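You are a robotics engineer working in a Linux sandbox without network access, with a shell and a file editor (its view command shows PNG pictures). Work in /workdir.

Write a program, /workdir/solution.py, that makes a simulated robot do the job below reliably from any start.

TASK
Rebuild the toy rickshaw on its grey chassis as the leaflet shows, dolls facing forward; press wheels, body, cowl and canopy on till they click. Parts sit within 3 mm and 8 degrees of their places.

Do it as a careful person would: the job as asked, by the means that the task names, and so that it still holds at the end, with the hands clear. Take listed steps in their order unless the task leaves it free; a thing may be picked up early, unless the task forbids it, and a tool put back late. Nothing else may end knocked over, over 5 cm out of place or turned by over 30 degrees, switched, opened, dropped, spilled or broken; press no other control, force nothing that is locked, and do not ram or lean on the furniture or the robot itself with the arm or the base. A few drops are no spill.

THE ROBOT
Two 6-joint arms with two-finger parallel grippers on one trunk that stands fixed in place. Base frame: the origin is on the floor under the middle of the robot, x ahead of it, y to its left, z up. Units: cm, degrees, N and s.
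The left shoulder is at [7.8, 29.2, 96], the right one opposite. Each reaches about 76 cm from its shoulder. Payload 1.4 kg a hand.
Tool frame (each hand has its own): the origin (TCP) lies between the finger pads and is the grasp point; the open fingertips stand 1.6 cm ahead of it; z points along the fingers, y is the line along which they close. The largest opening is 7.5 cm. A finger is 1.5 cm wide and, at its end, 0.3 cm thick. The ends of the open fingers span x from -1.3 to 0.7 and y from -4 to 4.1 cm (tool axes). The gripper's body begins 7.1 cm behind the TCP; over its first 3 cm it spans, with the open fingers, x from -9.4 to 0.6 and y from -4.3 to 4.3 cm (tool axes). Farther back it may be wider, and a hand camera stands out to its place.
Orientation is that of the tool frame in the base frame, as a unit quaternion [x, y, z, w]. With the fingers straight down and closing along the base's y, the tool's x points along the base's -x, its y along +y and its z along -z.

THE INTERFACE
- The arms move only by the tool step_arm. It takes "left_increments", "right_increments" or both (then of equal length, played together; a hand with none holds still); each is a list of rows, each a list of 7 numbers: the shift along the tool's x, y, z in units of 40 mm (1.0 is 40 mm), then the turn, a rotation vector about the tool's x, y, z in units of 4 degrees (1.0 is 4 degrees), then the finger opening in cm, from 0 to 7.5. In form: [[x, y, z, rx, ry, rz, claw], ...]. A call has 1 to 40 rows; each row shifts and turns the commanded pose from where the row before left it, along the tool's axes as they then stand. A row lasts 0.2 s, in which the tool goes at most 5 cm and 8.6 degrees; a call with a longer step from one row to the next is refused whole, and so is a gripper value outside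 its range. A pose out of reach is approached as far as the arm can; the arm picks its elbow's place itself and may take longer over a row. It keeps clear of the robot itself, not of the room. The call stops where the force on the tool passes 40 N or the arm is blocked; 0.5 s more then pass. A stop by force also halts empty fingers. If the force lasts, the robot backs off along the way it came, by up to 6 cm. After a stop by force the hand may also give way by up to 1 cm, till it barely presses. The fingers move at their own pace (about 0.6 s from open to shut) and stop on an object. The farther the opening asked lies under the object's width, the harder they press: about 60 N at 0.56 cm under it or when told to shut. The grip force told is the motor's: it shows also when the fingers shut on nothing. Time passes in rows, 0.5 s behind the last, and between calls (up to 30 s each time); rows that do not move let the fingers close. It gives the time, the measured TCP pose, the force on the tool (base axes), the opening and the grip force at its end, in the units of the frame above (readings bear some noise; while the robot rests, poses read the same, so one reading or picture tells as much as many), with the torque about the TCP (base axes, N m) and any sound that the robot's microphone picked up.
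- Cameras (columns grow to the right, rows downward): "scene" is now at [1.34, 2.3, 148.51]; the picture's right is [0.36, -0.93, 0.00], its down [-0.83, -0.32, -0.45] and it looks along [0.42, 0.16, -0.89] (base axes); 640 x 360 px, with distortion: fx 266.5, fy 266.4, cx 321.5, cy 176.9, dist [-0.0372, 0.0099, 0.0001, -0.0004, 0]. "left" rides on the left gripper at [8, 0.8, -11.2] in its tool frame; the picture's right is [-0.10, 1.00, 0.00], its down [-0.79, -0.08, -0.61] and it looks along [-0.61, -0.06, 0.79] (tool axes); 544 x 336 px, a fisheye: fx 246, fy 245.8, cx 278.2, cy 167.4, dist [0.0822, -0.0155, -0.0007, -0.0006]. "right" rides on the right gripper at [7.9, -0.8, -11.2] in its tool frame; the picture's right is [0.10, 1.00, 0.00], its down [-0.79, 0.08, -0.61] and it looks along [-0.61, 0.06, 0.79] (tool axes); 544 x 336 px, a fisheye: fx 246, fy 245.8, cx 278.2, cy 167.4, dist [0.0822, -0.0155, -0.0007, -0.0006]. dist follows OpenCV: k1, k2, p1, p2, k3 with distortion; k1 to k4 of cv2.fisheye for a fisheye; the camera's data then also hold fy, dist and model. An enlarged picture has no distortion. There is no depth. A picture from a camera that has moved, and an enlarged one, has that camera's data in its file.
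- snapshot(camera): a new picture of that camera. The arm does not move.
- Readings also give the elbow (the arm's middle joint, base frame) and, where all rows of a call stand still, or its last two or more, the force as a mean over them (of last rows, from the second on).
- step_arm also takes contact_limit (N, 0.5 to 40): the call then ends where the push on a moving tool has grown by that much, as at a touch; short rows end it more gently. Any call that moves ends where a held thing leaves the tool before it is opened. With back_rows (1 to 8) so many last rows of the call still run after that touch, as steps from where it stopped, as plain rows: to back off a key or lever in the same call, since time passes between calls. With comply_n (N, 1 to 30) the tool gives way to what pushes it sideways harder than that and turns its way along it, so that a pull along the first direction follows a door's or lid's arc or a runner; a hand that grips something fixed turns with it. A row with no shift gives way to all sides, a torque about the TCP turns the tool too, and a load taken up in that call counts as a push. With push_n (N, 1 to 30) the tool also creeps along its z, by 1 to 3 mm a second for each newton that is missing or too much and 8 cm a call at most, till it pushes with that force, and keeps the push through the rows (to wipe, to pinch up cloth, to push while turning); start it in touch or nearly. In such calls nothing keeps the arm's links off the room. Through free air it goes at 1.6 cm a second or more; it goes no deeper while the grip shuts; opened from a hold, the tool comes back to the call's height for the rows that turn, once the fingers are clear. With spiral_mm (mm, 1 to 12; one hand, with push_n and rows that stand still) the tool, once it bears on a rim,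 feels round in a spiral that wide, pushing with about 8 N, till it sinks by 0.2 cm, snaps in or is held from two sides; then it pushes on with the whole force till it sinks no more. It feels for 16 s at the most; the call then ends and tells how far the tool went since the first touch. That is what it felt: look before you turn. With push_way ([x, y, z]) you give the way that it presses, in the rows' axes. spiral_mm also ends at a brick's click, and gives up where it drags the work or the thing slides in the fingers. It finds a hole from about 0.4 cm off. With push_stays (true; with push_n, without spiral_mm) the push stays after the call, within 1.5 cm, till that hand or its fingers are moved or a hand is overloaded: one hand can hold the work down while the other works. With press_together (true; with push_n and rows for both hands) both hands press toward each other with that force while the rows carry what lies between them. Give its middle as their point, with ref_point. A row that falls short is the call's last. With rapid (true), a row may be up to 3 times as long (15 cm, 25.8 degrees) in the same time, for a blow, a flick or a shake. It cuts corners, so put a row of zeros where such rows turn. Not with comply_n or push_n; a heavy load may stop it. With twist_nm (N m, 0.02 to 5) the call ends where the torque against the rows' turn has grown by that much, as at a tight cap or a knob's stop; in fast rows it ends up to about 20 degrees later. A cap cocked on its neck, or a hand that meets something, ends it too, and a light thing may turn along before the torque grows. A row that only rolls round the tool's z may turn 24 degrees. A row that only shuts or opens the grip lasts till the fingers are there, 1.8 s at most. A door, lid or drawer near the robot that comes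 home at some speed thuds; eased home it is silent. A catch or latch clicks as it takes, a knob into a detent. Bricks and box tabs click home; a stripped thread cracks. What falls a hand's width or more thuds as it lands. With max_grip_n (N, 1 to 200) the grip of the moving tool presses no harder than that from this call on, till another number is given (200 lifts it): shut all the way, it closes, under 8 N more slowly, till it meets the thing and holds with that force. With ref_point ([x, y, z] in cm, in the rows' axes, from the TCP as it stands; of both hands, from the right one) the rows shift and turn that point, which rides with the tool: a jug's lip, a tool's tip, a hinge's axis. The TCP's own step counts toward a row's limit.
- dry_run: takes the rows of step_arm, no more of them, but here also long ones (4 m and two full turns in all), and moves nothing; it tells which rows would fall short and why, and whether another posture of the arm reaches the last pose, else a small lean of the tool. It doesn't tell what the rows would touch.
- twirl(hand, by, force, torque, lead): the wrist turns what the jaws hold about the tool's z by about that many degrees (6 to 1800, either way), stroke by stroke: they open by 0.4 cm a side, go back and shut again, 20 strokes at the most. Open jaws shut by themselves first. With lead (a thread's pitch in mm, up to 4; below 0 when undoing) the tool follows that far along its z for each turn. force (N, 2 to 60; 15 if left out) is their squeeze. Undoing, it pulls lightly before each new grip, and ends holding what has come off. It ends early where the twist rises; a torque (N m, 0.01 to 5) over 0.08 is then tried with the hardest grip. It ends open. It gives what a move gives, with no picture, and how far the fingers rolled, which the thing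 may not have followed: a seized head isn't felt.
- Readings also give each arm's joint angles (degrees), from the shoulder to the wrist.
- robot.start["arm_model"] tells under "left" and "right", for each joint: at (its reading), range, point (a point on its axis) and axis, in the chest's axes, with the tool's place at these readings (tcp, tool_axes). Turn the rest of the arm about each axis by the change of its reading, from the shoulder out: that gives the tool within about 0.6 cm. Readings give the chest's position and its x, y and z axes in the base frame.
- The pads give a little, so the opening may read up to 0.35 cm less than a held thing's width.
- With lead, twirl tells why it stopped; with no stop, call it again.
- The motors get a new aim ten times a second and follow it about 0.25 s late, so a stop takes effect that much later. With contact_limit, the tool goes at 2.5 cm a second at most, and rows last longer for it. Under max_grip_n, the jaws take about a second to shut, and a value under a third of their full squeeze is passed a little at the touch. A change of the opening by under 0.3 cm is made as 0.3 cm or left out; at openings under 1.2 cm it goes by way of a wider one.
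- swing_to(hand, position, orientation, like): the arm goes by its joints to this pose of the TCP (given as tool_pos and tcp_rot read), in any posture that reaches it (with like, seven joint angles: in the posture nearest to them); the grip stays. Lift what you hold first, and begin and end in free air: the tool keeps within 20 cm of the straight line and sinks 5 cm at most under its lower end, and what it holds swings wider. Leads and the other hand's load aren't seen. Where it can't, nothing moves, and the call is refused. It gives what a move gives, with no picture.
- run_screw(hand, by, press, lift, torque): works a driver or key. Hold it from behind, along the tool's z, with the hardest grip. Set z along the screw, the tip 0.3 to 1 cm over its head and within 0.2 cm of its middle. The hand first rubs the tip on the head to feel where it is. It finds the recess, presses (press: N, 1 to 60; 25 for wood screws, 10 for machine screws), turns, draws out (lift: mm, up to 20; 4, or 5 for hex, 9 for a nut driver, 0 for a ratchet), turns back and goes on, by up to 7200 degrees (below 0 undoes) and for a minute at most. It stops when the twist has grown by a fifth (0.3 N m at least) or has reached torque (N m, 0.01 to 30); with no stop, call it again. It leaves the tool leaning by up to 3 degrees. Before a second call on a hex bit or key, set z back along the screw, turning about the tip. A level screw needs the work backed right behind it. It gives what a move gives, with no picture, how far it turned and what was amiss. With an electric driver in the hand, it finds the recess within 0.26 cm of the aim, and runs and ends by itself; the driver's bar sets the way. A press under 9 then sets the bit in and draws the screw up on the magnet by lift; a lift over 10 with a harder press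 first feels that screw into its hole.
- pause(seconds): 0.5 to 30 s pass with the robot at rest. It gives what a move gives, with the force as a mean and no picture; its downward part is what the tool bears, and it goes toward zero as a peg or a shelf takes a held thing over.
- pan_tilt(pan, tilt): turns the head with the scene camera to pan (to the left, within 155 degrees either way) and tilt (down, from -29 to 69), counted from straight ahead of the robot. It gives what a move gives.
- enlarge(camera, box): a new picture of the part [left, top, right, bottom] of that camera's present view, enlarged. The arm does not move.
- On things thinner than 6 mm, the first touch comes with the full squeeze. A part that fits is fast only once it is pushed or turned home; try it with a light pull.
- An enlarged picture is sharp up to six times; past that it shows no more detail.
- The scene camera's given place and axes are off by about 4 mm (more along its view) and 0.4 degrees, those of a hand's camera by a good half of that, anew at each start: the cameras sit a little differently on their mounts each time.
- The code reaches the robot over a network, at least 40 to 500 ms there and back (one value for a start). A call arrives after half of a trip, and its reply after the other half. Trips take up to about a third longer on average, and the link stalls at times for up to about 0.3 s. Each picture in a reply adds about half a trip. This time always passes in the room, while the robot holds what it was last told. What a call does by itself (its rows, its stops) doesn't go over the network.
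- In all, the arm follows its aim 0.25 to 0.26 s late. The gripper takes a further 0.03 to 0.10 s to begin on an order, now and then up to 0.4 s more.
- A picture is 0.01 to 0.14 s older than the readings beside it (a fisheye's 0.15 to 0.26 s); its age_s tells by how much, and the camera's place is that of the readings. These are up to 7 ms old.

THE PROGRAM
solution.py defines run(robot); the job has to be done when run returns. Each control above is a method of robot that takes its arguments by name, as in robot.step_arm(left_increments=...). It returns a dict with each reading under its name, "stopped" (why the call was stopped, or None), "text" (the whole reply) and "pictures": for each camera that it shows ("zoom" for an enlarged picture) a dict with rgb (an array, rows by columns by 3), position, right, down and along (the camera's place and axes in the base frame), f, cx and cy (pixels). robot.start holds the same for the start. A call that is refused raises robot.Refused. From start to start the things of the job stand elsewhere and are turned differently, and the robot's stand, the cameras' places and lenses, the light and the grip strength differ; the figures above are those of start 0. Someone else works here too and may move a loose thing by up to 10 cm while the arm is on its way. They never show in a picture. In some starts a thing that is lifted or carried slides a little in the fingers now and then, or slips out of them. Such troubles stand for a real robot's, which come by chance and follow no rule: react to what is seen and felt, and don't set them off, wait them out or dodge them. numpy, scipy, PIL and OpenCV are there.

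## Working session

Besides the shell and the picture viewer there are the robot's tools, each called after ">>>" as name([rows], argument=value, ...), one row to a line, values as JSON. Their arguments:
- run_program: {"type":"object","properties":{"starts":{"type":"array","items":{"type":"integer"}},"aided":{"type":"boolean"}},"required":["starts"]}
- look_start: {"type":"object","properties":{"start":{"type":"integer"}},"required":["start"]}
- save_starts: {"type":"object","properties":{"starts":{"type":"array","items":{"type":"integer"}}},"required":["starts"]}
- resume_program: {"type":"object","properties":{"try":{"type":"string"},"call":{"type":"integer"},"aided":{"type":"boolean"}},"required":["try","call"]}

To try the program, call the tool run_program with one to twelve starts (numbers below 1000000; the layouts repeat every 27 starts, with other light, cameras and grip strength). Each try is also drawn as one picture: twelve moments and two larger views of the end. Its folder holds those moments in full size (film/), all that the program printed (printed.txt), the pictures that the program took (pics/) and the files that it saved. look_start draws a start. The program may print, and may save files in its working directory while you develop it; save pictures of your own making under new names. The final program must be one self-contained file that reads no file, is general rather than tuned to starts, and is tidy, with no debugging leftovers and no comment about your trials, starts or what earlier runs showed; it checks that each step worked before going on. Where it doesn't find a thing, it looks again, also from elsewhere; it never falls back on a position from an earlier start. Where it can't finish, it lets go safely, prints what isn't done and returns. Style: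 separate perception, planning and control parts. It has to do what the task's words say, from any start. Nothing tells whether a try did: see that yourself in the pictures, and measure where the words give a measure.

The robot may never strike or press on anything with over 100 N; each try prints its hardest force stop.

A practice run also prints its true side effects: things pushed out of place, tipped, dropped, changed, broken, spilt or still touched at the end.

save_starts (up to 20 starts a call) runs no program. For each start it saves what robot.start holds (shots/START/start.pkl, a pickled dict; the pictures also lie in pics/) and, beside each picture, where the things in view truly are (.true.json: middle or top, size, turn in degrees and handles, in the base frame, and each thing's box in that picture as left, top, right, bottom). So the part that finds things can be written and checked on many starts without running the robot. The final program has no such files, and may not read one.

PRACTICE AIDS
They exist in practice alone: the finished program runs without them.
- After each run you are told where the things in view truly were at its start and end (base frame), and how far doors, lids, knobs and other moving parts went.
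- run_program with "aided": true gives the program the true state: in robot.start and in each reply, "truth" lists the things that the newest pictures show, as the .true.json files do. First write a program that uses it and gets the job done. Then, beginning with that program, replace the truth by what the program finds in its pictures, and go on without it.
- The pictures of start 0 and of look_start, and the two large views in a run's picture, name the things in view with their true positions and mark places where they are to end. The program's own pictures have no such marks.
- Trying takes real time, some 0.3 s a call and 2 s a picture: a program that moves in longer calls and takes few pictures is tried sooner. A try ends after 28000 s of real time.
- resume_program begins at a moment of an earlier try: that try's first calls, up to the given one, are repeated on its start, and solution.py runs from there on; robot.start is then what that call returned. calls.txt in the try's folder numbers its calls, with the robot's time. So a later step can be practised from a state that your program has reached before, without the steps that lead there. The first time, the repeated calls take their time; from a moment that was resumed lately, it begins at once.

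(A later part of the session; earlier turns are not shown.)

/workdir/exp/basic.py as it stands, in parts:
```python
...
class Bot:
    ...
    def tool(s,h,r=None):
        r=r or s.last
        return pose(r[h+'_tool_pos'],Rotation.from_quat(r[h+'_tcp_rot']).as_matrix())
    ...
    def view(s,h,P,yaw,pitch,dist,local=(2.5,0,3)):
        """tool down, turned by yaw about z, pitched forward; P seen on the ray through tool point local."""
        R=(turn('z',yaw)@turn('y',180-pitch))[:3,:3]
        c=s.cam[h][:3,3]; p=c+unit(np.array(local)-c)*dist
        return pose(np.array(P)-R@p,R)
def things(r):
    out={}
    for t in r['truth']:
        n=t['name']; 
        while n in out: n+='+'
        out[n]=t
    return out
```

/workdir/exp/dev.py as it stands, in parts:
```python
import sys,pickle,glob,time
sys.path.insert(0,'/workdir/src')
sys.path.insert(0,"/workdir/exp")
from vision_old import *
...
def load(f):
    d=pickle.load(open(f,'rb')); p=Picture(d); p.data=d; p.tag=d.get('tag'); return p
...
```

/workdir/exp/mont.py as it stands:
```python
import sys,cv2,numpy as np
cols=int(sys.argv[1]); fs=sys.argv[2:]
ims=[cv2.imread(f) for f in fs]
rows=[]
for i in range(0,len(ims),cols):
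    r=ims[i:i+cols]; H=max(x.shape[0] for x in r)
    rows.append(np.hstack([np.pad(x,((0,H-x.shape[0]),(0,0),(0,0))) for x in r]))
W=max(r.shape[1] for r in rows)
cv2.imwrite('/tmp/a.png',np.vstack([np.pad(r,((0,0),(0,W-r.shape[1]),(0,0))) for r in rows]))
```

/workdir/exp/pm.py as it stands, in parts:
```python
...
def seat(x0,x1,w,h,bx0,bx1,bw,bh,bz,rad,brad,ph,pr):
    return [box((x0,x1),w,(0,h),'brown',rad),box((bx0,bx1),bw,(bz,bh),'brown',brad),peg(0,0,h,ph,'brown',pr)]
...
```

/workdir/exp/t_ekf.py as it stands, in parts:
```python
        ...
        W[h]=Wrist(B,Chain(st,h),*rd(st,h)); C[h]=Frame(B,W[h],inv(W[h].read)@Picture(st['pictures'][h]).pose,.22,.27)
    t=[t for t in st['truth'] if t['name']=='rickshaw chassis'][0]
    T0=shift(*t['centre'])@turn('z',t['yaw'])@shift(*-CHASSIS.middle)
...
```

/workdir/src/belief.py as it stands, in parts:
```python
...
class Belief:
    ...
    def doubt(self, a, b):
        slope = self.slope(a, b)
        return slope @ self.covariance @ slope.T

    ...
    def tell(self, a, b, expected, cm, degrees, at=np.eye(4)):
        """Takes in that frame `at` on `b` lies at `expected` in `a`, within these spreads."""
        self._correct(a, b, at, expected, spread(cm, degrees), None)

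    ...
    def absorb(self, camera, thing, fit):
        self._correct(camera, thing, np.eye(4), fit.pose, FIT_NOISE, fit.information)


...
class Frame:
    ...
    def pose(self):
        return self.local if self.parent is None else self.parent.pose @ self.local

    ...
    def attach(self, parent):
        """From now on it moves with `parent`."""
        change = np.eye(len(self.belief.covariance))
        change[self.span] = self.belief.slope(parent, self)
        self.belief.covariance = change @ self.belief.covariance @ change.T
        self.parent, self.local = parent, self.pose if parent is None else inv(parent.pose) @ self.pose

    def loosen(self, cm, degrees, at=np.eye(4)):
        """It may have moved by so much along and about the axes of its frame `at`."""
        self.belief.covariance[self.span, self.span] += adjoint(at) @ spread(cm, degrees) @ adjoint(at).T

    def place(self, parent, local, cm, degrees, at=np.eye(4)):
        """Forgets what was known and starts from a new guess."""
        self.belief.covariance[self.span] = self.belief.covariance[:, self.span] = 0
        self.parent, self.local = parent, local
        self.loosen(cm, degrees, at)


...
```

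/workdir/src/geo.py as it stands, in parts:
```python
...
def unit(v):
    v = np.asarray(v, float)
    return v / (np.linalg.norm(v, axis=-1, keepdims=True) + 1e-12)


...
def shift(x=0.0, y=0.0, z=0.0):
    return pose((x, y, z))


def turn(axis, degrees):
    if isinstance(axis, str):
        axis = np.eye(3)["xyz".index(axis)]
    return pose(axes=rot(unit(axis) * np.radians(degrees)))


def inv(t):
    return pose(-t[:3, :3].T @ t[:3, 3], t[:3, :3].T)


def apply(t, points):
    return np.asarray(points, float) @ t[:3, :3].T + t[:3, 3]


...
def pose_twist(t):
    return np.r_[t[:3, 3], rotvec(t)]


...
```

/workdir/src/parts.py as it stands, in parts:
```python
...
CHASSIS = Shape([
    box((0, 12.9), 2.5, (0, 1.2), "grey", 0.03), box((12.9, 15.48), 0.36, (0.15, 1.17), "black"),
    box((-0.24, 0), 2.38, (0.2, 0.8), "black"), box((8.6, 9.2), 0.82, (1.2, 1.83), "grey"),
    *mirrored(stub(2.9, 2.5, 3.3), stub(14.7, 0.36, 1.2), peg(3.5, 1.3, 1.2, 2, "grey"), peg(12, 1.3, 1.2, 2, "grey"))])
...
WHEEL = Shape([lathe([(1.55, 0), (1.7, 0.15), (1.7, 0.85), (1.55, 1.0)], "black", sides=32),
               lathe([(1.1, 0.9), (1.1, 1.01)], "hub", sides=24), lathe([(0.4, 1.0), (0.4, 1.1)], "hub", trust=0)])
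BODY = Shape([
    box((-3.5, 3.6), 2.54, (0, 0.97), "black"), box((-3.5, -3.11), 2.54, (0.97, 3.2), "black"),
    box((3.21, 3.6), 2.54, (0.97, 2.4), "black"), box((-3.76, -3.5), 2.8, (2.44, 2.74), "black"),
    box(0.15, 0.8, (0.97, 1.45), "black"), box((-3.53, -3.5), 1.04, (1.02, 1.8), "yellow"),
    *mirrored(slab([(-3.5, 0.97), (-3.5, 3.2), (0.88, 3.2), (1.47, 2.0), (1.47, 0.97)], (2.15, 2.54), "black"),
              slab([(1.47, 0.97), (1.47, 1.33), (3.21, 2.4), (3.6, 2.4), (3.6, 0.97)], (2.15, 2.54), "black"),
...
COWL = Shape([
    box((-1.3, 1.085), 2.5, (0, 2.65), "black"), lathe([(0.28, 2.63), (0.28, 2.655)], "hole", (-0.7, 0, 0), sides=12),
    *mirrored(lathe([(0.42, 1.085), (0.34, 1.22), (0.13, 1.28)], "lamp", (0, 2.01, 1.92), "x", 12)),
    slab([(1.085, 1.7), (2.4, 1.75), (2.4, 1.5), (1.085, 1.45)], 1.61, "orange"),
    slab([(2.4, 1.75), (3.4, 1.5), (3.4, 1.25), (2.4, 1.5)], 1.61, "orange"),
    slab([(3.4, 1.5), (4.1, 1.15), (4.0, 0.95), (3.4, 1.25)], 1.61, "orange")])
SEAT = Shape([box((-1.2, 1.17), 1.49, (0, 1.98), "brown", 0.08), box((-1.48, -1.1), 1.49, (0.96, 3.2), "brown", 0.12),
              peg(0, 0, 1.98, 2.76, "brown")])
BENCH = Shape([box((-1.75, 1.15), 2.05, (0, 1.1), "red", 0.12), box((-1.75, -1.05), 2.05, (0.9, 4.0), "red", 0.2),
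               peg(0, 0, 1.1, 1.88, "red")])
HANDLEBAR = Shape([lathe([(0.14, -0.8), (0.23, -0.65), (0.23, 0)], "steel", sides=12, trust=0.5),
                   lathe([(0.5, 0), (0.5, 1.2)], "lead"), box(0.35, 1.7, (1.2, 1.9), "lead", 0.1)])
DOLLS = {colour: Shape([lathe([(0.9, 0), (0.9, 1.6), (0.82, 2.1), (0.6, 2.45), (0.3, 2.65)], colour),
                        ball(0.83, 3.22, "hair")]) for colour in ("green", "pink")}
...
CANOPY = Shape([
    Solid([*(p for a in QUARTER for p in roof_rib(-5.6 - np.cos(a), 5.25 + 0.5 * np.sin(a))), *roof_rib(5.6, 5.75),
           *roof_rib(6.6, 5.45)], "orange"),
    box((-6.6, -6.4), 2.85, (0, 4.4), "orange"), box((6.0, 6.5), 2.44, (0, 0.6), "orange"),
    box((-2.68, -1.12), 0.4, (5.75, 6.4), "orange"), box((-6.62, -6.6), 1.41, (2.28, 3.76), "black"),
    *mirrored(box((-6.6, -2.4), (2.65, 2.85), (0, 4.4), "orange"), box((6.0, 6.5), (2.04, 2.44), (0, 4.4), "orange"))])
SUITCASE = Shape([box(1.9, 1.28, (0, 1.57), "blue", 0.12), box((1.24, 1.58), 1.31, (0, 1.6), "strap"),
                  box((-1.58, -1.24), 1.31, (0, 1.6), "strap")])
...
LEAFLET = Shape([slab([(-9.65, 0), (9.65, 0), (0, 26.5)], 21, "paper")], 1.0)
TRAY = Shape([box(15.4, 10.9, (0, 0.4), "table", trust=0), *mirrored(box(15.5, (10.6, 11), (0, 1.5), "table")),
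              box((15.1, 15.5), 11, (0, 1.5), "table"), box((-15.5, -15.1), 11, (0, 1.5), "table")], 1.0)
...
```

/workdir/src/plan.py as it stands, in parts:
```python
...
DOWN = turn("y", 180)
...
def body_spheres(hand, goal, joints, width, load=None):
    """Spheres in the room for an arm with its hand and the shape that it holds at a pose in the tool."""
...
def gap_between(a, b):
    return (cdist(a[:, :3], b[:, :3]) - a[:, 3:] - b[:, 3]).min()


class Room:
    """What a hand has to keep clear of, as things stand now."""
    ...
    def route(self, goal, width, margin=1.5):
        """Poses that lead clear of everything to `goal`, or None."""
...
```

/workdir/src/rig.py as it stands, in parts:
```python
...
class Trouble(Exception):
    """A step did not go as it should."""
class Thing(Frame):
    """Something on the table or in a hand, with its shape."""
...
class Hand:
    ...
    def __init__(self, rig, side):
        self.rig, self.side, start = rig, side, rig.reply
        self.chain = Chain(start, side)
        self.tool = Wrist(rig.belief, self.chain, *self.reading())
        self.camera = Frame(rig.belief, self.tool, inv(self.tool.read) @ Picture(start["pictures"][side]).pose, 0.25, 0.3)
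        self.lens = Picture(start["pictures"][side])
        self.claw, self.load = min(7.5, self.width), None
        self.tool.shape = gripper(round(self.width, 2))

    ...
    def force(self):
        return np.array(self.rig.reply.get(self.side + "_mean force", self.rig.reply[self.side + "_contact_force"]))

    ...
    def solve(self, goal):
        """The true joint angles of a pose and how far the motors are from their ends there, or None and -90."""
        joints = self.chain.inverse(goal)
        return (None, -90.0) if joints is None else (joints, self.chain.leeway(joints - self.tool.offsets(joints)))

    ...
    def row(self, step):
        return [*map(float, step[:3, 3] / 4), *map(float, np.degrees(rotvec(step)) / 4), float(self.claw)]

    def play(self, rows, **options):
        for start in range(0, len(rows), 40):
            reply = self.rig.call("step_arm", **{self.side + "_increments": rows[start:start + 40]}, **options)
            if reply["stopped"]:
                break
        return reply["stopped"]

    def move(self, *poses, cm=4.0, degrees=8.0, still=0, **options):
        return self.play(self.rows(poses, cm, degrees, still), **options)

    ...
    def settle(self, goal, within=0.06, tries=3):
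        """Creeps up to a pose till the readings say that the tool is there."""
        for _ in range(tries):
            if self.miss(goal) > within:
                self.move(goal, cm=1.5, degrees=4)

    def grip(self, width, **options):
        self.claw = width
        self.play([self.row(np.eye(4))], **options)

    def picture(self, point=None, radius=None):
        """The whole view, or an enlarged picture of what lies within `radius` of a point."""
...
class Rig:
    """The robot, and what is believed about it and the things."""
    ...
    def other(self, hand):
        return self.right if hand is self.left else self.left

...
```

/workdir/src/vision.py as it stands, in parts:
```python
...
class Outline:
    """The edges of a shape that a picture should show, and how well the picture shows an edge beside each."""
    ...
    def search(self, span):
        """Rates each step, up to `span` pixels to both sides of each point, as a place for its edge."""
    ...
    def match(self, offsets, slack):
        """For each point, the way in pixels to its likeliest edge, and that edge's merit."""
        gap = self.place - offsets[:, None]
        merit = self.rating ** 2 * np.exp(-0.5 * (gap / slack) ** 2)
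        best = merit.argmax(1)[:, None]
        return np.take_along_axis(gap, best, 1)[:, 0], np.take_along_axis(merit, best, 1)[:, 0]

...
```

```bash
cd /workdir && cat >> src/plan.py <<'E'


def frame_along(z, y):
    """Axes with this z, and with y as near to the given direction as can be."""
    z = unit(z)
    x = unit(np.cross(y, z))
    return np.column_stack([x, np.cross(z, x), z])


def viewpoints(hand, point, directions, distances=(17, 21, 26)):
    """Poses of the tool from which its camera sees a point along one of the directions, the handiest first."""
    eye, found = hand.camera.local[:3, 3], []
    for rank, direction in enumerate(directions):
        sight = frame_along(direction, (0.01, 1, 0.02))
        for roll in range(0, 360, 20):
            for beside in (12, 24):
                own = frame_along((-np.sin(np.radians(beside)), -eye[1] / 15, np.cos(np.radians(beside))), (0, 1, 0))
                axes = sight @ turn("z", roll)[:3, :3] @ own.T
                for far, distance in enumerate(distances):
                    goal = pose(point - sight[:, 2] * distance - axes @ eye, axes)
                    joints, leeway = hand.solve(goal)
                    if leeway > 4:
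                        effort = np.abs(joints - hand.joints) @ [1, 1, 0.7, 0.5, 0.5, 0.3]
                        found.append((effort + 30 * rank + 60 * far + 3 * max(0, 15 - leeway), goal, joints))
    return [entry[1:] for entry in sorted(found, key=lambda entry: entry[0])]
E
cat > exp/h.py <<'E'
import sys,pickle,json,time,os
sys.path.insert(0,'/workdir/src')
from plan import *
np.set_printoptions(precision=2,suppress=True,linewidth=200)
LOG=[None]
def say(*a):
    if LOG[0] is None: LOG[0]=open('log.txt','a')
    print(*a,file=LOG[0],flush=True)
def tw(t): x=pose_twist(t); return np.r_[x[:3],np.degrees(x[3:])]
class Counting:
    def __init__(s,robot,n=0): s.r=robot; s.start=robot.start; s.n=n; s.Refused=robot.Refused; s.truth={}
    def __getattr__(s,k):
        if k.startswith('__'): raise AttributeError(k)
        def f(**a):
            r=getattr(s.r,k)(**a); s.n+=1; s.last=r
            if r.get('stopped'): say('   STOP',s.n,r['stopped'])
            for key in r:
                if 'sound' in key or 'heard' in key: say('   SOUND',s.n,key,r[key])
            return r
        return f
NAMES={'rickshaw chassis':('chassis',CHASSIS),'rear bench':('bench',BENCH),'passenger doll':('passenger',DOLLS['pink']),'driver seat':('seat',SEAT),'driver doll':('driver',DOLLS['green']),
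 'handlebar':('handlebar',HANDLEBAR),'toy suitcase':('suitcase',SUITCASE),'rickshaw wheel':('wheel',WHEEL),'rear body':('body',BODY),'front cowl':('cowl',COWL),'rickshaw canopy':('canopy',CANOPY),
 'white parts tray':('white',TRAY),'cream parts tray':('cream',TRAY)}
def true_pose(t,shape):
    T=shift(*t['centre'])@turn('z',t['yaw'])
    if t['tilt']>60: T=T@turn('y',90)
    return T@shift(*-shape.middle)
def setup(robot,truth=None):
    rig=Rig(Counting(robot)); rig.T={}
    for t in truth or robot.start['truth']:
        if t['name'] not in NAMES: continue
        n,sh=NAMES[t['name']]
        if n=='wheel': n+=str(sum(k.startswith('wheel') for k in rig.T))
        th=Thing(rig.belief,n,sh); th.place(None,true_pose(t,sh),(.15,.15,.05),(.3,.3,2)); th.found=True; rig.things.append(th); rig.T[n]=th
    w=rig.T['white']; L=Thing(rig.belief,'leaflet',LEAFLET); L.place(None,shift(z=74-w.pose[2,3])@w.pose@shift(0,23.5,0)@turn('z',90),0,0); L.found=True; rig.things.append(L)
    rig.belief.tell(None,rig.table,shift(40,0,74),.02,1)
    return rig
def save(rig,tag):
    r=rig.robot; rig.robot=None; rig.n=r.n
    pickle.dump(rig,open(f'state_{tag}.pkl','wb')); rig.robot=r; say('CHECKPOINT',tag,'call',r.n,'clock',rig.reply['clock'])
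def restore(robot,path):
    rig=pickle.load(open(path,'rb')); rig.robot=Counting(robot,rig.n); return rig
def overlay(p,hand,things,rig,k=1):
    im=cv2.resize((255*(p.rgb[...,::-1]/255.)**.7).astype(np.uint8),None,fx=k,fy=k,interpolation=cv2.INTER_CUBIC); view=inv(hand.camera.pose)
    for th in things:
        o=Outline(p,th.shape,view@th.pose,[(x.shape,view@x.pose) for x in rig.scenery if x is not th],800)
        if not len(o): continue
        o.search(3); gap,m=o.match(np.zeros(len(o)),1.5)
        for u,g,mm,d in zip(o.pixel,gap,m,o.distinct):
            c=(0,255,0) if (abs(g)<1.5 and mm>0.05) else ((0,0,255) if d else (255,160,0))
            cv2.circle(im,(int(((u[0]+.5)*k-.5)*16),int(((u[1]+.5)*k-.5)*16)),14,c,-1,cv2.LINE_AA,4)
    return im[::-1,::-1]
def see(hand,things,point=None,radius=None,tag='',least=.45):
    rig=hand.rig; B=rig.belief
    if point is None: point=things[0].middle
    if radius is None: radius=things[0].shape.reach+1.2
    p=hand.picture(point,radius); out=[]
    for th in things:
        fit=B.fit(p,hand.camera,th,rig.scenery); m=shift(*(th.shape.middle if isinstance(th,Thing) else (0,0,0)))
        say(f'  see {rig.robot.n} {hand.side} {getattr(th,"name","fingers")} ag {fit.agreement:.2f} ext {fit.extent:.1f} sur {fit.surprise:.1f}',tw(inv(fit.guess@m)@fit.pose@m))
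        if fit.agreement>least and fit.extent>1.5: B.absorb(hand.camera,th,fit)
        out.append(fit)
    name=f'v_{rig.robot.n:03d}{tag}'; cv2.imwrite(name+'.png',overlay(p,hand,things,rig))
    d=dict(rig.reply['pictures']['zoom']); d['placed']={getattr(th,'name','tool'+str(th is hand.tool)):inv(hand.camera.pose)@th.pose for th in rig.scenery}; d['widths']=(hand.width,rig.other(hand).width); d['truth']=rig.reply.get('truth')
    pickle.dump(d,open(name+'.pkl','wb'))
    return out
def go(hand,goal,still=1,ignore=(),width=None):
    path=Room(hand,ignore).route(goal,hand.width if width is None else width)
    if path is None: say('NO ROUTE',hand.side,goal[:3,3]); raise Trouble('route')
    hand.move(*path,still=still)
def observe(hand,point,directions,distances=(17,21,26),margin=1.5):
    room=Room(hand)
    for goal,q in viewpoints(hand,point,directions,distances)[:150]:
        if room.gap(goal,q,hand.width,room.load)>margin:
            path=room.route(goal,hand.width)
            if path: hand.move(*path,still=2); return True
    say('no viewpoint',directions[0]); return False
def rest(hand):
    s=1 if hand.side=='left' else -1
    go(hand,shift(24,38*s,98)@DOWN,0)
def fingers(hand):
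    see(hand,[hand.tool],apply(hand.tool.pose,(0,0,-.5)),6.5,'own')
def grasp_options(hand,th,centre,axis,width,depth,tilts=(0,10,-10,20,-20,30,-30),spins=(0,180),opening=1.6):
    room=Room(hand,[th]); out=[]
    for spin in spins:
        for tilt in tilts:
            u=apply(turn('z',spin),axis); down=-th.pose[2,:3]
            g=pose(centre,frame_along(down,u))@turn('y',tilt)@shift(0.1,0,-depth)
            G=th.pose@g; q,l=hand.solve(G); q2,l2=hand.solve(G@shift(z=-4))
            if min(l,l2)>3:
                gap=room.gap(G,q,min(7.5,width+opening),floor=False)
                if gap>.02: out.append((abs(tilt)+max(0,15-min(l,l2))+abs(q[5])/20,g))
    return [g for c,g in sorted(out,key=lambda e:e[0])]
def pick(hand,th,g,width,opening=1.6,force=None):
    rig=hand.rig; hand.claw=min(7.5,width+max(opening,2.5))
    go(hand,th.pose@g@shift(z=-4.5),2); see(hand,[th])
    hand.claw=min(7.5,width+opening)
    hand.move(th.pose@g@shift(z=-2),cm=2,still=2); see(hand,[th])
    hand.move(th.pose@g,cm=1); say('  miss',tw(inv(th.pose@g)@hand.tool.pose)); hand.settle(th.pose@g,.08,2); say('  miss',tw(inv(th.pose@g)@hand.tool.pose),hand.force)
    hand.grip(0,**({'max_grip_n':force} if force else {})); say('  gripped',th.name,hand.width,rig.reply[hand.side+'_gripper_force'],hand.force,tw(inv(th.pose@g)@hand.tool.pose))
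    th.attach(hand.tool); th.loosen((.08,.12,.05),(2,2,2),g); hand.load=th
    hand.move(shift(z=3)@hand.tool.pose,cm=1.5,still=1); see(hand,[th]); say('  in hand',tw(th.local@g),hand.width)
def put(hand,T,width):
    th=hand.load; G=T@inv(th.local)
    go(hand,shift(z=3)@G,0); hand.move(shift(z=.5)@G,cm=1.5); hand.move(shift(z=.03)@G,cm=.5)
    hand.grip(min(7.5,width+1.2)); th.attach(None); th.loosen(.1,2); hand.load=None
    hand.move(hand.tool.pose@shift(z=-4),cm=2,still=1); see(hand,[th])
E
cat > solution.py <<'E'
import sys; sys.path.insert(0,'/workdir/exp')
from h import *
def show(hand,th,spot):
    rig=hand.rig; o=rig.other(hand); s=1 if hand.side=='left' else -1
    R=frame_along((.55,-.8*s,0.05),(0,0,1))
    best=None
    for roll in (90,-90):
        G=pose(spot,R)@turn('z',roll)
        if hand.solve(G)[1]>3: best=G
    go(hand,best,0); see(hand,[th])
    P=th.pose[:3,:3]; down=th.pose[:3,2]
    for k,d in enumerate(((0,0,1),(.5,0,.8),(-.5,0,.8),(0,.5,.8),(0,-.5,.8),(1,0,.15),(-1,0,.15),(0,1,.15),(0,-1,.15),(.7,.7,0),(-.7,.7,0),(.7,-.7,0),(-.7,-.7,0))):
        dist=(15,18,22) if th.shape.reach<5 else (21,25)
        if observe(o,th.middle,[P@unit(d)],dist): see(o,[hand.tool,th],th.middle,th.shape.reach+1.8,th.name+str(k),.5)
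    rest(o)
def run(robot):
    rig=setup(robot); T=rig.T; L,R=rig.hands
    for h in rig.hands: fingers(h)
    rest(R)
    for h in rig.hands:
        for d in ((.5,0,-1),(.3,.5,-1),(.3,-.5,-1)):
            if observe(h,T['chassis'].middle,[d],(24,28)): see(h,[T['chassis']])
        rest(h)
    save(rig,'a')
    # stiffness
    L.claw=0; G=shift(40,24,74+1.6)@DOWN; go(L,shift(z=1.5)@G); L.settle(shift(z=1)@G); z0=L.tool.read[2,3]
    for i in range(12):
        L.play([L.row(shift(z=.2)),*[L.row(np.eye(4))]*2]); say('press',(i+1)*.2,round(z0-L.tool.read[2,3],2),tw(inv(G)@L.tool.pose),L.force)
        if abs(L.force[2])>28: break
    for j in range(i+1):
        L.play([L.row(shift(z=-.2)),*[L.row(np.eye(4))]*2]); say('back',round((i-j)*.2,1),round(z0-L.tool.read[2,3],2),tw(inv(G)@L.tool.pose),L.force)
    say(rig.reply['text']); L.move(shift(z=4)@G)
    for k in range(10):
        d=np.eye(3)[k//4]*.05*(1 if k%4<3 else -3); a=L.tool.read; L.play([L.row(shift(*d))]); say('small',d,tw(inv(a)@L.tool.read))
    for name,c,w,depth,spins in (('wheel3',(0,0,.55),3.4,1.25,range(0,360,30)),('body',(2.5,0,1.2),5.08,.7,(0,180))):
        th=T[name]; g=grasp_options(L,th,c,(0,1,0),w,depth,spins=spins)[0]; home=th.pose
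        pick(L,th,g,w); save(rig,name); show(L,th,(36,4,100)); put(L,home,w); save(rig,name+'done')
E
```

```text
(no output)
```

>>> run_program(starts=[0], aided=true)

```text
start 0: the program ran to its end; ended at 169 s after 110 calls; force stops 0; side effects: none; picture: runs/009_start0/film.png
truly, at the start (base frame, cm): rickshaw chassis middle [34.5, 14.9, 75.0], turned -17.0 degrees; rear bench middle [48.3, 48.0, 76.4], turned -82.0 degrees; passenger doll middle [49.4, 40.1, 76.4], turned -82.0 degrees; driver seat middle [39.2, 0.0, 76.0], turned -91.0 degrees; driver doll middle [34.3, -22.9, 76.4], turned 77.0 degrees; handlebar middle [52.2, -5.7, 74.9], turned -90.0 degrees; toy suitcase middle [43.2, -23.0, 75.2], turned 90.0 degrees; rickshaw wheel middle [36.7, 57.9, 74.9], turned -82.0 degrees; rickshaw wheel middle [37.7, 51.0, 74.9], turned -82.0 degrees; rickshaw wheel middle [38.7, 44.0, 74.9], turned -82.0 degrees; rickshaw wheel middle [39.8, 37.1, 74.9], turned -82.0 degrees; rear body middle [46.8, 57.5, 76.0], turned -82.0 degrees; front cowl middle [49.4, -1.5, 75.7], turned -91.0 degrees; rickshaw canopy middle [49.1, -17.0, 77.6], turned -91.0 degrees; white parts tray middle [44.2, -11.2, 74.8], turned -91.0 degrees; cream parts tray middle [44.0, 48.4, 74.7], turned -82.0 degrees
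truly, at the end (base frame, cm): rickshaw chassis middle [34.5, 14.9, 75.0], turned -17.0 degrees; rear bench middle [48.3, 48.0, 76.4], turned -82.0 degrees; passenger doll middle [49.4, 40.1, 76.4], turned -82.0 degrees; driver seat middle [39.2, 0.0, 76.0], turned -91.0 degrees; driver doll middle [34.3, -22.9, 76.4], turned 77.0 degrees; handlebar middle [52.2, -5.7, 74.9], turned -90.0 degrees; toy suitcase middle [43.2, -23.0, 75.2], turned 90.0 degrees; rickshaw wheel middle [36.7, 57.9, 74.9], turned -82.0 degrees; rickshaw wheel middle [37.7, 51.0, 74.9], turned -82.0 degrees; rickshaw wheel middle [38.7, 44.0, 74.9], turned -82.0 degrees; rickshaw wheel middle [39.7, 37.4, 74.9], turned -82.0 degrees; rear body middle [46.7, 57.7, 76.0], turned -81.0 degrees; front cowl middle [49.4, -1.5, 75.7], turned -91.0 degrees; rickshaw canopy middle [49.1, -17.0, 77.6], turned -91.0 degrees; cream parts tray middle [44.0, 48.4, 74.7], turned -82.0 degrees; white parts tray middle [44.2, -11.2, 74.8], turned -91.0 degrees
```

```bash
cd /workdir && cat runs/009_start0/log.txt
```

```text
  see 1 left fingers ag 0.91 ext 21.8 sur 1.9 [ 0.4  -0.04  0.03 -0.   -0.27  0.14]
  see 2 right fingers ag 0.90 ext 22.4 sur 0.9 [ 0.08  0.06  0.09  0.12 -0.13 -0.14]
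  see 5 left chassis ag 0.83 ext 46.2 sur 0.5 [ 0.13 -0.23 -0.13 -0.15 -0.27 -1.46]
  see 7 left chassis ag 0.92 ext 55.4 sur 1.2 [-0.11  0.04  0.1   0.3   0.41  0.18]
  see 9 left chassis ag 0.74 ext 46.9 sur 0.7 [ 0.05 -0.    0.02 -0.06  0.2   0.19]
  see 12 right chassis ag 0.87 ext 49.7 sur 1.1 [-0.94  1.3   0.97  2.27 -0.22  1.45]
  see 14 right chassis ag 0.92 ext 43.4 sur 1.5 [ 0.23 -0.02 -0.08  0.82 -0.14  0.06]
no viewpoint (0.3, -0.5, -1)
CHECKPOINT a call 15 clock 24.7
press 0.2 0.12 [-0.07 -0.03 -0.84 -0.07 -0.47 -0.28] [ 0.18 -0.15  0.66]
press 0.4 0.32 [-0.05 -0.05 -0.64 -0.07 -0.35 -0.28] [-1.21  0.31  0.11]
press 0.6000000000000001 0.56 [-0.06 -0.11 -0.4  -0.07 -0.35 -0.28] [-0.41  0.14  0.45]
press 0.8 0.77 [-0.07 -0.13 -0.19 -0.07 -0.47 -0.28] [-0.02 -0.06  0.4 ]
press 1.0 0.9 [-0.05 -0.13 -0.06 -0.07 -0.47 -0.28] [0.48 0.08 1.34]
press 1.2000000000000002 0.95 [-0.04 -0.13 -0.01 -0.07 -0.35 -0.28] [0.07 0.1  5.44]
press 1.4000000000000001 1.01 [-0.04 -0.09  0.05 -0.19 -0.24 -0.28] [ 1.45  0.34 11.82]
press 1.6 1.05 [-0.03 -0.12  0.09 -0.19 -0.01 -0.28] [ 0.06  0.93 14.92]
press 1.8 1.08 [-0.03 -0.13  0.12 -0.3  -0.01 -0.17] [ 2.86  0.91 19.53]
press 2.0 1.12 [-0.02 -0.12  0.16 -0.3   0.1  -0.28] [ 1.03  0.99 22.05]
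press 2.2 1.15 [ 0.04 -0.13  0.19 -0.3   0.22 -0.28] [ 1.33  0.79 24.56]
press 2.4000000000000004 1.22 [ 0.15 -0.11  0.26 -0.42  0.67 -0.28] [ 1.05  1.06 26.97]
back 2.2 1.18 [ 0.1  -0.11  0.22 -0.42  0.56 -0.28] [ 1.33  0.58 25.02]
back 2.0 1.09 [-0.   -0.16  0.13 -0.3   0.22 -0.17] [ 2.04  0.81 21.21]
back 1.8 1.05 [-0.03 -0.17  0.09 -0.42  0.1  -0.17] [-0.06  0.8  15.54]
back 1.6 1.02 [-0.03 -0.14  0.06 -0.3   0.1  -0.17] [ 2.11  0.77 14.72]
back 1.4 0.97 [-0.05 -0.14  0.01 -0.3  -0.01 -0.28] [ 2.25  0.19 10.88]
back 1.2 0.94 [-0.06 -0.14 -0.02 -0.3  -0.24 -0.17] [0.11 0.44 4.44]
back 1.0 0.89 [-0.06 -0.15 -0.07 -0.3  -0.24 -0.17] [1.21 0.59 1.82]
back 0.8 0.85 [-0.09 -0.18 -0.11 -0.3  -0.36 -0.17] [ 0.93  0.07 -0.77]
back 0.6 0.73 [-0.07 -0.18 -0.23 -0.3  -0.36 -0.17] [ 0.82 -0.37 -0.81]
back 0.4 0.5 [-0.09 -0.16 -0.46 -0.3  -0.47 -0.17] [ 0.5  -0.08 -0.39]
back 0.2 0.28 [-0.14 -0.17 -0.68 -0.3  -0.47 -0.17] [-0.49  0.16 -0.12]
back 0.0 0.08 [-0.16 -0.21 -0.88 -0.3  -0.47 -0.17] [ 0.08 -0.02 -0.67]
clock: 60.7
left_tool_pos: [40.24, 23.79, 76.36]
left_tcp_rot: [-0.002, 1.0, 0.001, 0.003]
left_contact_force: [0.4, -0.2, -0.7]
left_mean force: [0.08, -0.02, -0.67]
left_moment: [0.04, 0.0, 0.0]
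left_width: 0.0
left_gripper_force: 42.0
left_joint angles: [9.2, 40.7, 0.0, 101.3, 37.7, 90.2, 9.4]
left_elbow: [25.0, 26.9, 116.03]
right_tool_pos: [24.95, -37.83, 98.11]
right_tcp_rot: [-0.023, 1.0, 0.003, 0.022]
right_contact_force: [0.2, -0.1, -0.3]
right_mean force: [0.03, -0.36, 0.26]
right_moment: [-0.03, 0.0, 0.01]
right_width: 7.49
right_gripper_force: 0.0
right_joint angles: [-18.9, -7.9, 0.0, 111.3, 74.4, 88.8, -21.5]
right_elbow: [4.47, -29.51, 122.21]
left joints allow a turn about the tool's z of: [130.0, -110.0]
chest position: [-0.01, -0.01, 96.01]
chest axes: [[1.0, 0.0, 0.0], [0.0, 1.0, 0.0], [0.0, 0.0, 1.0]]
head pan, tilt: [21.2, 62.9]
small [0.05 0.   0.  ] [ 0.09 -0.01  0.08  0.    0.    0.  ]
small [0.05 0.   0.  ] [0. 0. 0. 0. 0. 0.]
small [0.05 0.   0.  ] [ 0.15  0.02  0.06 -0.    0.11  0.11]
small [-0.15 -0.   -0.  ] [-0.14 -0.04 -0.04  0.   -0.11 -0.  ]
small [0.   0.05 0.  ] [-0.09  0.04 -0.02  0.   -0.11 -0.11]
small [0.   0.05 0.  ] [0. 0. 0. 0. 0. 0.]
small [0.   0.05 0.  ] [0.03 0.11 0.   0.   0.   0.  ]
small [-0.   -0.15 -0.  ] [ 0.05 -0.02  0.01  0.    0.    0.  ]
small [0.   0.   0.05] [ 0.02 -0.07  0.02 -0.    0.11  0.11]
small [0.   0.   0.05] [-0.07  0.06  0.07  0.   -0.   -0.11]
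  see 56 left wheel3 ag 0.87 ext 16.8 sur 1.6 [-0.17 -0.17  0.24  0.39 -0.04  0.21]
  see 58 left wheel3 ag 0.89 ext 16.8 sur 2.1 [-0.09 -0.03  0.05  0.32 -0.49 -0.06]
  miss [-0.1  -0.11  0.14 -0.19  0.37  0.07]
  miss [-0.    0.    0.01  0.2  -0.18 -0.05] [-0.17  0.    0.25]
  gripped wheel3 3.31 60.2 [-0.23 -0.19 -0.12] [-0.06  0.07 -0.06 -0.   -0.54  0.18]
  see 64 left wheel3 ag 0.91 ext 14.4 sur 1.3 [-0.08  0.09  0.04  1.98  0.09 -0.03]
  in hand [ 0.02  0.01  0.03 -0.1  -1.43 -0.15] 3.31
CHECKPOINT wheel3 call 64 clock 80.0
  see 66 left wheel3 ag 0.81 ext 14.4 sur 0.8 [ 0.01  0.01 -0.03 -0.37 -0.1  -0.05]
  see 68 right fingers ag 0.69 ext 12.1 sur 1.7 [ 0.28 -0.41  0.04  0.39  0.23 -1.87]
  see 68 right wheel3 ag 0.84 ext 6.0 sur 1.8 [ 0.01 -0.09  0.02 -0.61 -0.09 -0.11]
no viewpoint [-0.92  0.39 -0.05]
  see 70 right fingers ag 0.85 ext 13.7 sur 2.6 [ 0.07  0.18  0.27  0.83 -0.08  1.02]
  see 70 right wheel3 ag 0.98 ext 6.1 sur 1.7 [ 0.07  0.01  0.03 -0.27  0.04  0.07]
no viewpoint [-0.5   0.72  0.47]
  see 72 right fingers ag 0.63 ext 14.4 sur 1.4 [ 0.1  -0.08  0.14  0.09  0.11  0.04]
  see 72 right wheel3 ag 0.79 ext 7.6 sur 1.4 [ 0.04 -0.02 -0.02 -0.18  0.27  0.14]
no viewpoint [-0.9  -0.45 -0.01]
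  see 74 right fingers ag 0.99 ext 8.1 sur 1.1 [ 0.05  0.1   0.12 -0.09  0.05 -0.19]
  see 74 right wheel3 ag 0.82 ext 6.7 sur 1.1 [ 0.06  0.01  0.01 -0.59  0.28 -0.14]
no viewpoint [-0.12  0.17  0.98]
  see 76 right fingers ag 0.75 ext 13.7 sur 0.8 [ 0.03  0.01 -0.    0.33  0.   -0.23]
  see 76 right wheel3 ag 1.00 ext 3.0 sur 3.3 [-0.01  0.15  0.17  0.08 -0.15 -0.06]
no viewpoint [-0.61 -0.37  0.71]
no viewpoint [0.55 0.44 0.71]
no viewpoint [-0.55 -0.44 -0.71]
  see 78 right fingers ag 0.88 ext 14.3 sur 1.7 [-0.08  0.01 -0.13  0.23  0.3   0.44]
  see 78 right wheel3 ag 0.76 ext 5.2 sur 1.1 [-0.01 -0.02 -0.04 -0.31  0.09 -0.05]
  see 85 left wheel3 ag 0.95 ext 16.6 sur 2.2 [-0.21  0.05  0.06  1.99 -0.37 -0.02]
CHECKPOINT wheel3done call 85 clock 126.0
  see 87 left body ag 0.80 ext 42.4 sur 2.2 [ 0.32  0.05 -0.35 -0.68  0.36 -1.31]
  see 89 left body ag 0.85 ext 41.5 sur 1.9 [ 0.03  0.06 -0.02 -0.27  0.61 -0.04]
  miss [-0.1   0.1  -0.04 -0.24 -0.14 -0.08]
  miss [ 0.04 -0.01  0.17 -0.01 -0.05 -0.01] [-0.71 -0.63 -0.01]
  gripped body 5.3 59.6 [ 0.24 -0.21 -0.04] [ 0.   -0.17  0.04  0.16 -0.2   0.08]
  see 95 left body ag 0.83 ext 23.0 sur 1.7 [-0.07  0.2   0.02 -0.15  0.37  0.02]
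  in hand [-0.06 -0.03 -0.04 -0.29 -0.18 -0.07] 5.3
CHECKPOINT body call 95 clock 138.3
  see 97 left body ag 0.88 ext 22.9 sur 0.8 [-0.01  0.    0.01 -0.02 -0.24  0.07]
no viewpoint [-0.57  0.82 -0.05]
no viewpoint [-0.48  0.67 -0.57]
no viewpoint [-0.5   0.72  0.49]
no viewpoint [-0.92  0.39 -0.03]
  see 99 right fingers ag 0.71 ext 4.5 sur 0.3 [-0.    0.    0.03  0.04  0.02  0.14]
  see 99 right body ag 0.64 ext 25.4 sur 5.0 [ 0.15  0.09  0.23  0.01 -0.31  0.47]
no viewpoint [-0.07  0.08 -0.99]
no viewpoint [-0.1   0.16  0.98]
no viewpoint [-0.9  -0.45  0.  ]
  see 101 right fingers ag 0.89 ext 6.0 sur 0.5 [-0.01  0.   -0.01  0.01  0.28 -0.03]
  see 101 right body ag 0.82 ext 21.4 sur 4.4 [ 0.13 -0.29  0.16  0.33  0.84 -0.01]
no viewpoint [-0.57 -0.44 -0.7 ]
no viewpoint [-0.59 -0.38  0.71]
  see 103 right fingers ag 0.76 ext 10.7 sur 2.8 [ 0.04 -0.15  0.23  0.87  0.11  0.17]
  see 103 right body ag 0.68 ext 35.7 sur 2.5 [ 0.09 -0.05  0.1  -0.02  0.1   0.12]
no viewpoint [0.57 0.44 0.7 ]
  see 110 left body ag 0.81 ext 40.5 sur 2.2 [-0.19 -0.    0.09 -0.32  1.16 -0.25]
CHECKPOINT bodydone call 110 clock 168.9
```

```bash
cd /workdir/runs/009_start0 && python3 ../../exp/mont.py 4 v_058.png v_064.png v_068*.png v_070*.png v_072*.png v_078*.png v_089.png v_095.png v_099*.png v_101*.png v_103*.png v_110.png
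```

```text
(no output)
```

View /tmp/a.png

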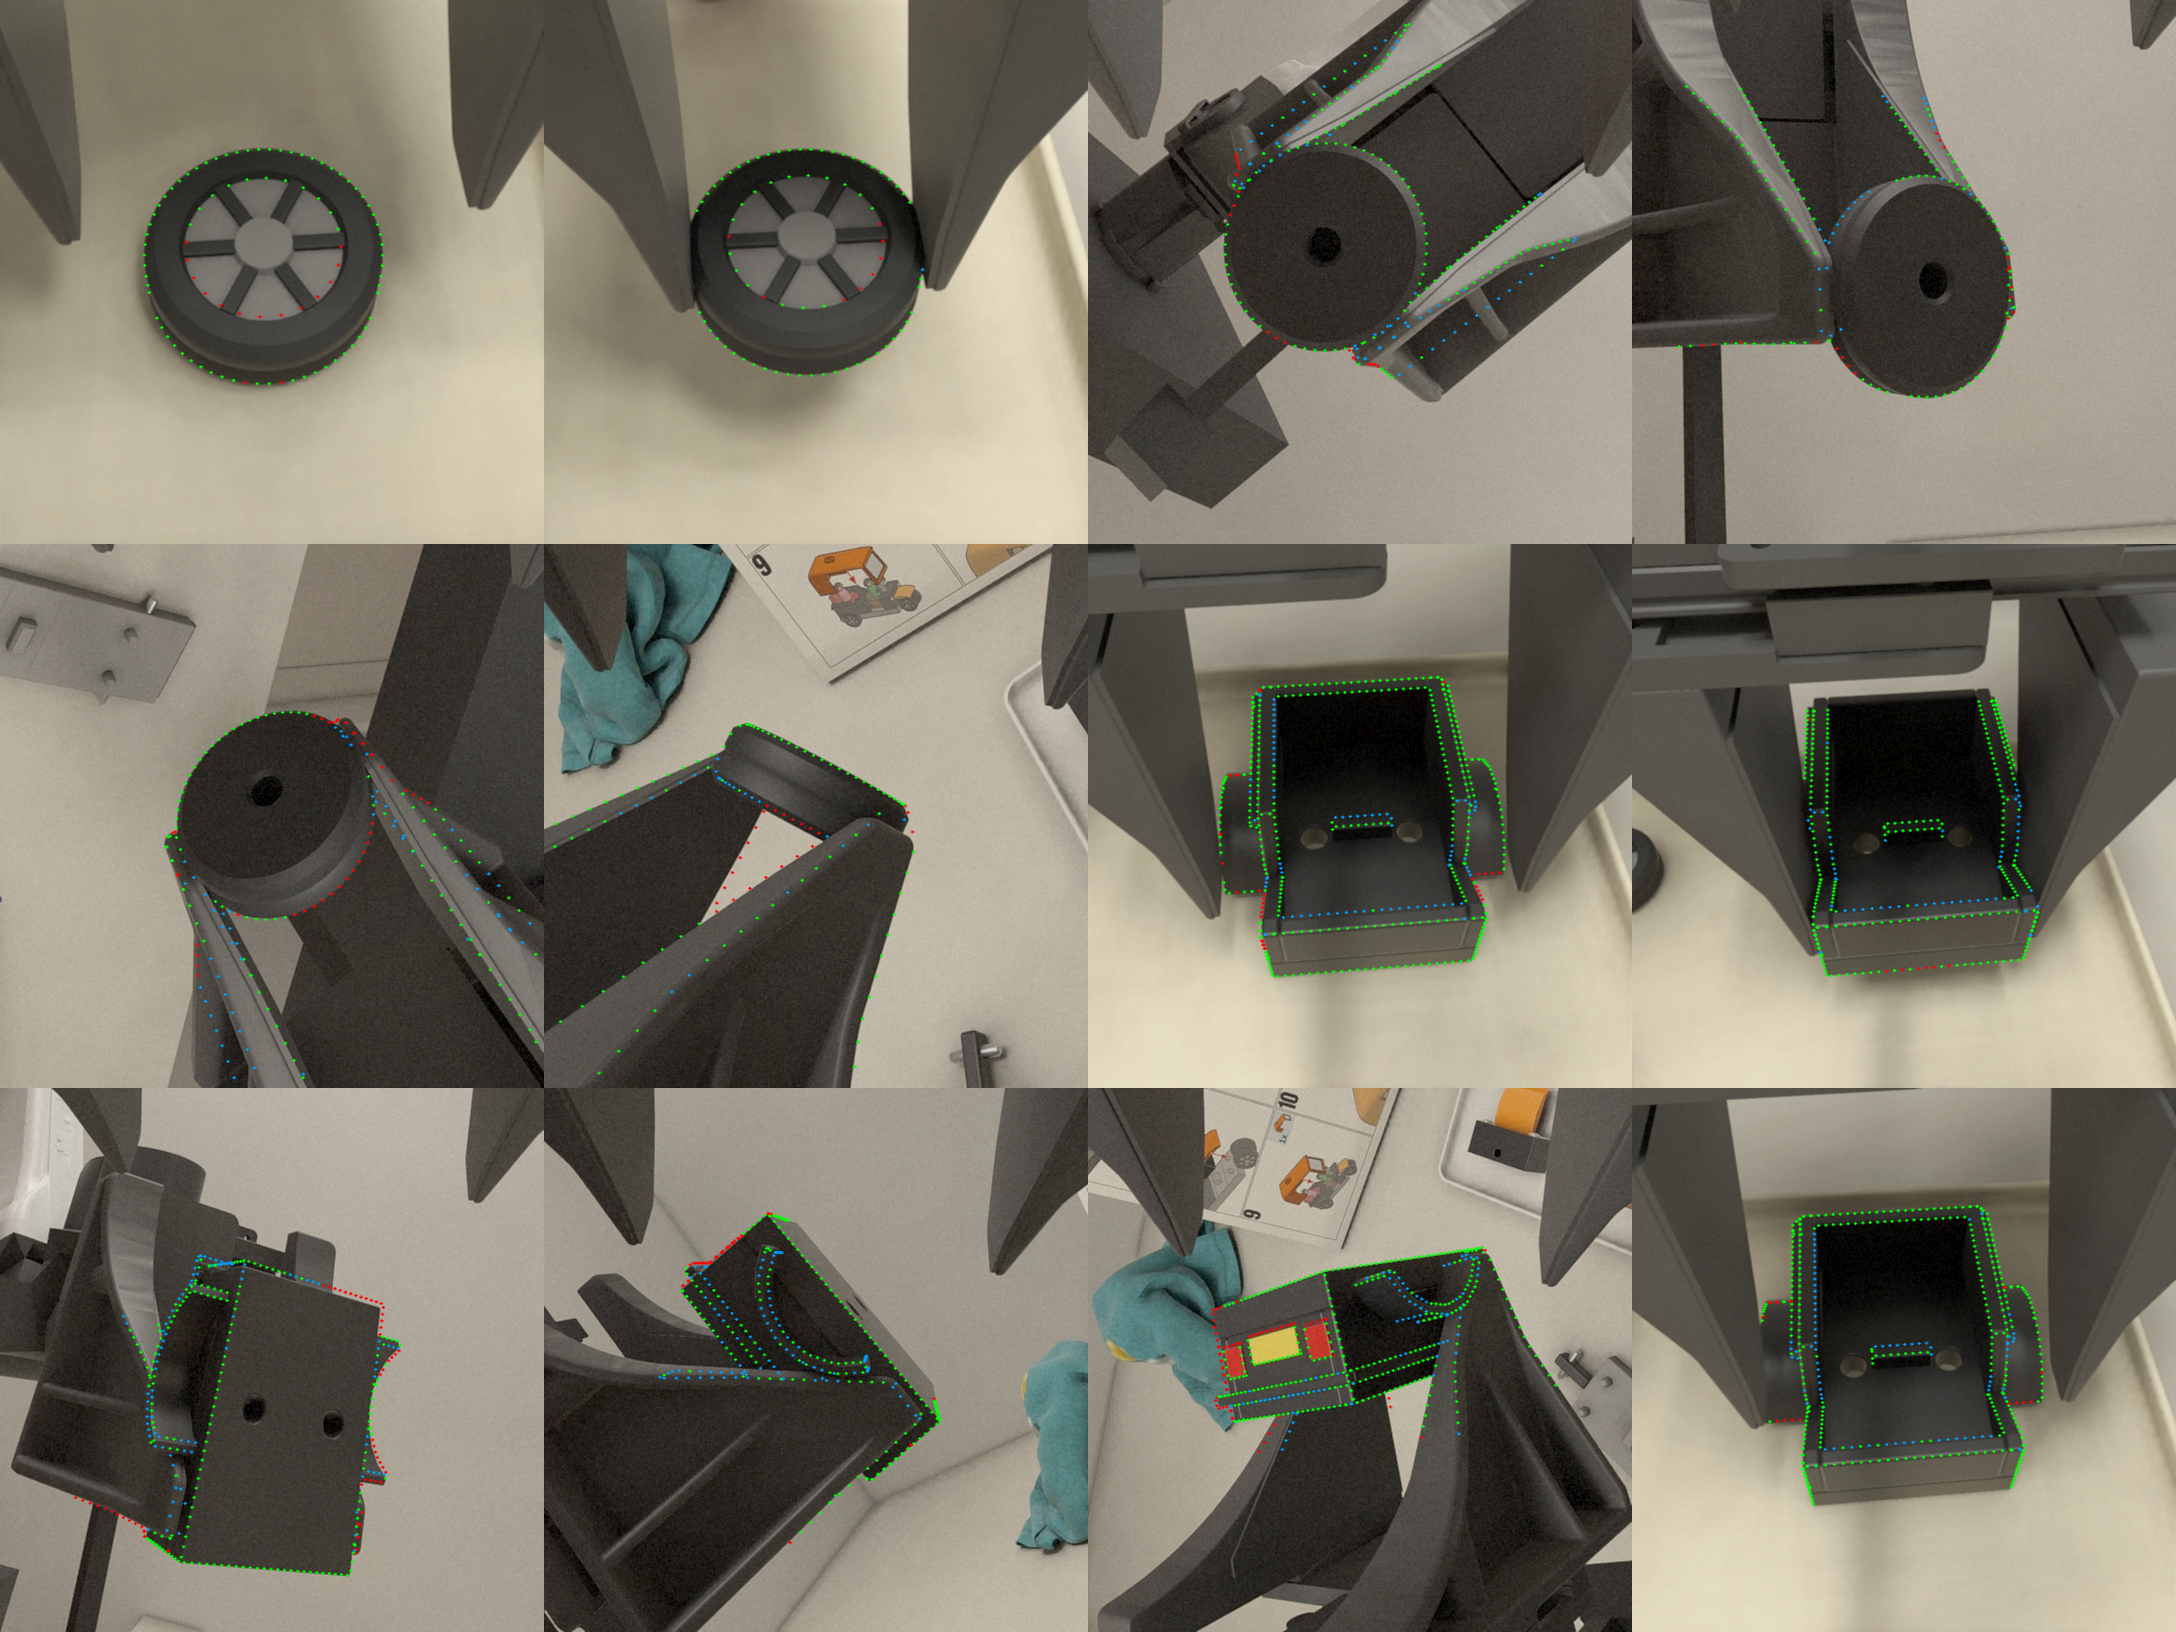

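```bash
cd /workdir
cat >> exp/h.py <<'E'
def wheel_seat(x,side,inner): return shift(x,side*inner,.65)@turn('x',-90*side)
def meeting(holder,presser,seat,gw,n=1500):
    """chassis pose and wheel seat (spun) for both hands"""
    rng=np.random.default_rng(0); ch=holder.load; out=[]
    for i in range(n):
        spin=rng.choice([0,180])+rng.uniform(-20,20); S=seat@turn('z',spin)
        W=shift(rng.uniform(28,44),rng.uniform(-8,12),rng.uniform(88,100))@turn('z',rng.uniform(-180,180))
        C=W@inv(S); qh,lh=holder.solve(C@inv(ch.local))
        if lh<8: continue
        qp,lp=presser.solve(W@shift(z=3)@gw)
        if lp<8: continue
        out.append((-min(lh,30)-min(lp,30),C,S,qh,qp))
    for c,C,S,qh,qp in sorted(out,key=lambda e:e[0]):
        sp=body_spheres(holder,C@inv(ch.local),qh,holder.width); G=C@S@gw
        gap=gap_between(sp,body_spheres(presser,G,presser.solve(G)[0],3.4)); low=(sp[:,2]-sp[:,3]).min()-74
        if gap>.5 and low>4: say('meeting',c,gap,C[:3,3],qh,qp); return C,S
E
cat > solution.py <<'E'
import sys; sys.path.insert(0,'/workdir/exp')
from h import *
def run(robot):
    rig=restore(robot,'/workdir/runs/009_start0/state_a.pkl'); T=rig.T; L,R=rig.hands; ch=T['chassis']
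    gs=grasp_options(R,ch,(7.5,0,.6),(0,1,0),5,1.15,tilts=(0,10,-10,20,-20)); 
    for g in gs: say(tw(g))
    pick(R,ch,gs[0],5); R.move(shift(z=10)@R.tool.pose)
    w=T['wheel3']; pick(L,w,grasp_options(L,w,(0,0,.55),(0,1,0),3.4,1.25,spins=range(0,360,30))[0],3.4)
    save(rig,'held')
    C,S=meeting(R,L,wheel_seat(2.9,1,2.55),inv(w.local))
    go(R,C@inv(ch.local),1); see(R,[ch])
    hover=lambda h: ch.pose@S@shift(z=h)@inv(w.local)
    go(L,hover(3),2); P=lambda: apply(ch.pose@S,(0,0,1))
    rel=lambda: tw(inv(ch.pose@S)@w.pose)
    def both(tag):
        see(L,[w,ch],P(),6,tag); see(R,[ch,w],P(),5,tag); say(' rel',rel(),np.sqrt(np.diag(rig.belief.doubt(ch,w)))[:3])
    both('h3'); L.move(hover(1.1),cm=1); L.settle(hover(1.1)); L.grip(0); both('h1'); L.settle(hover(.95),.05,5); say(' rel',rel())
    save(rig,'hover'); a=R.tool.read; b=L.tool.read
    for i in range(24):
        L.play([L.row(shift(z=.15)),*[L.row(np.eye(4))]*2]); say('press',round((i+1)*.15,2),rel(),'L',tw(inv(b)@L.tool.read),L.force,'R',tw(inv(a)@R.tool.read),R.force,[l for l in rig.reply['text'].split('\n') if 'lick' in l])
        if i%4==3: both('p')
        if np.linalg.norm(L.force)>24: break
    save(rig,'pressed')
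    L.play([L.row(shift(z=-.15))]*(i-5)); both('back'); L.grip(4.5); L.move(L.tool.pose@shift(z=-3),still=1); w.attach(ch); w.loosen(.2,3); L.load=None; both('end'); say(rig.reply['truth'])
E
```

```text
(no output)
```

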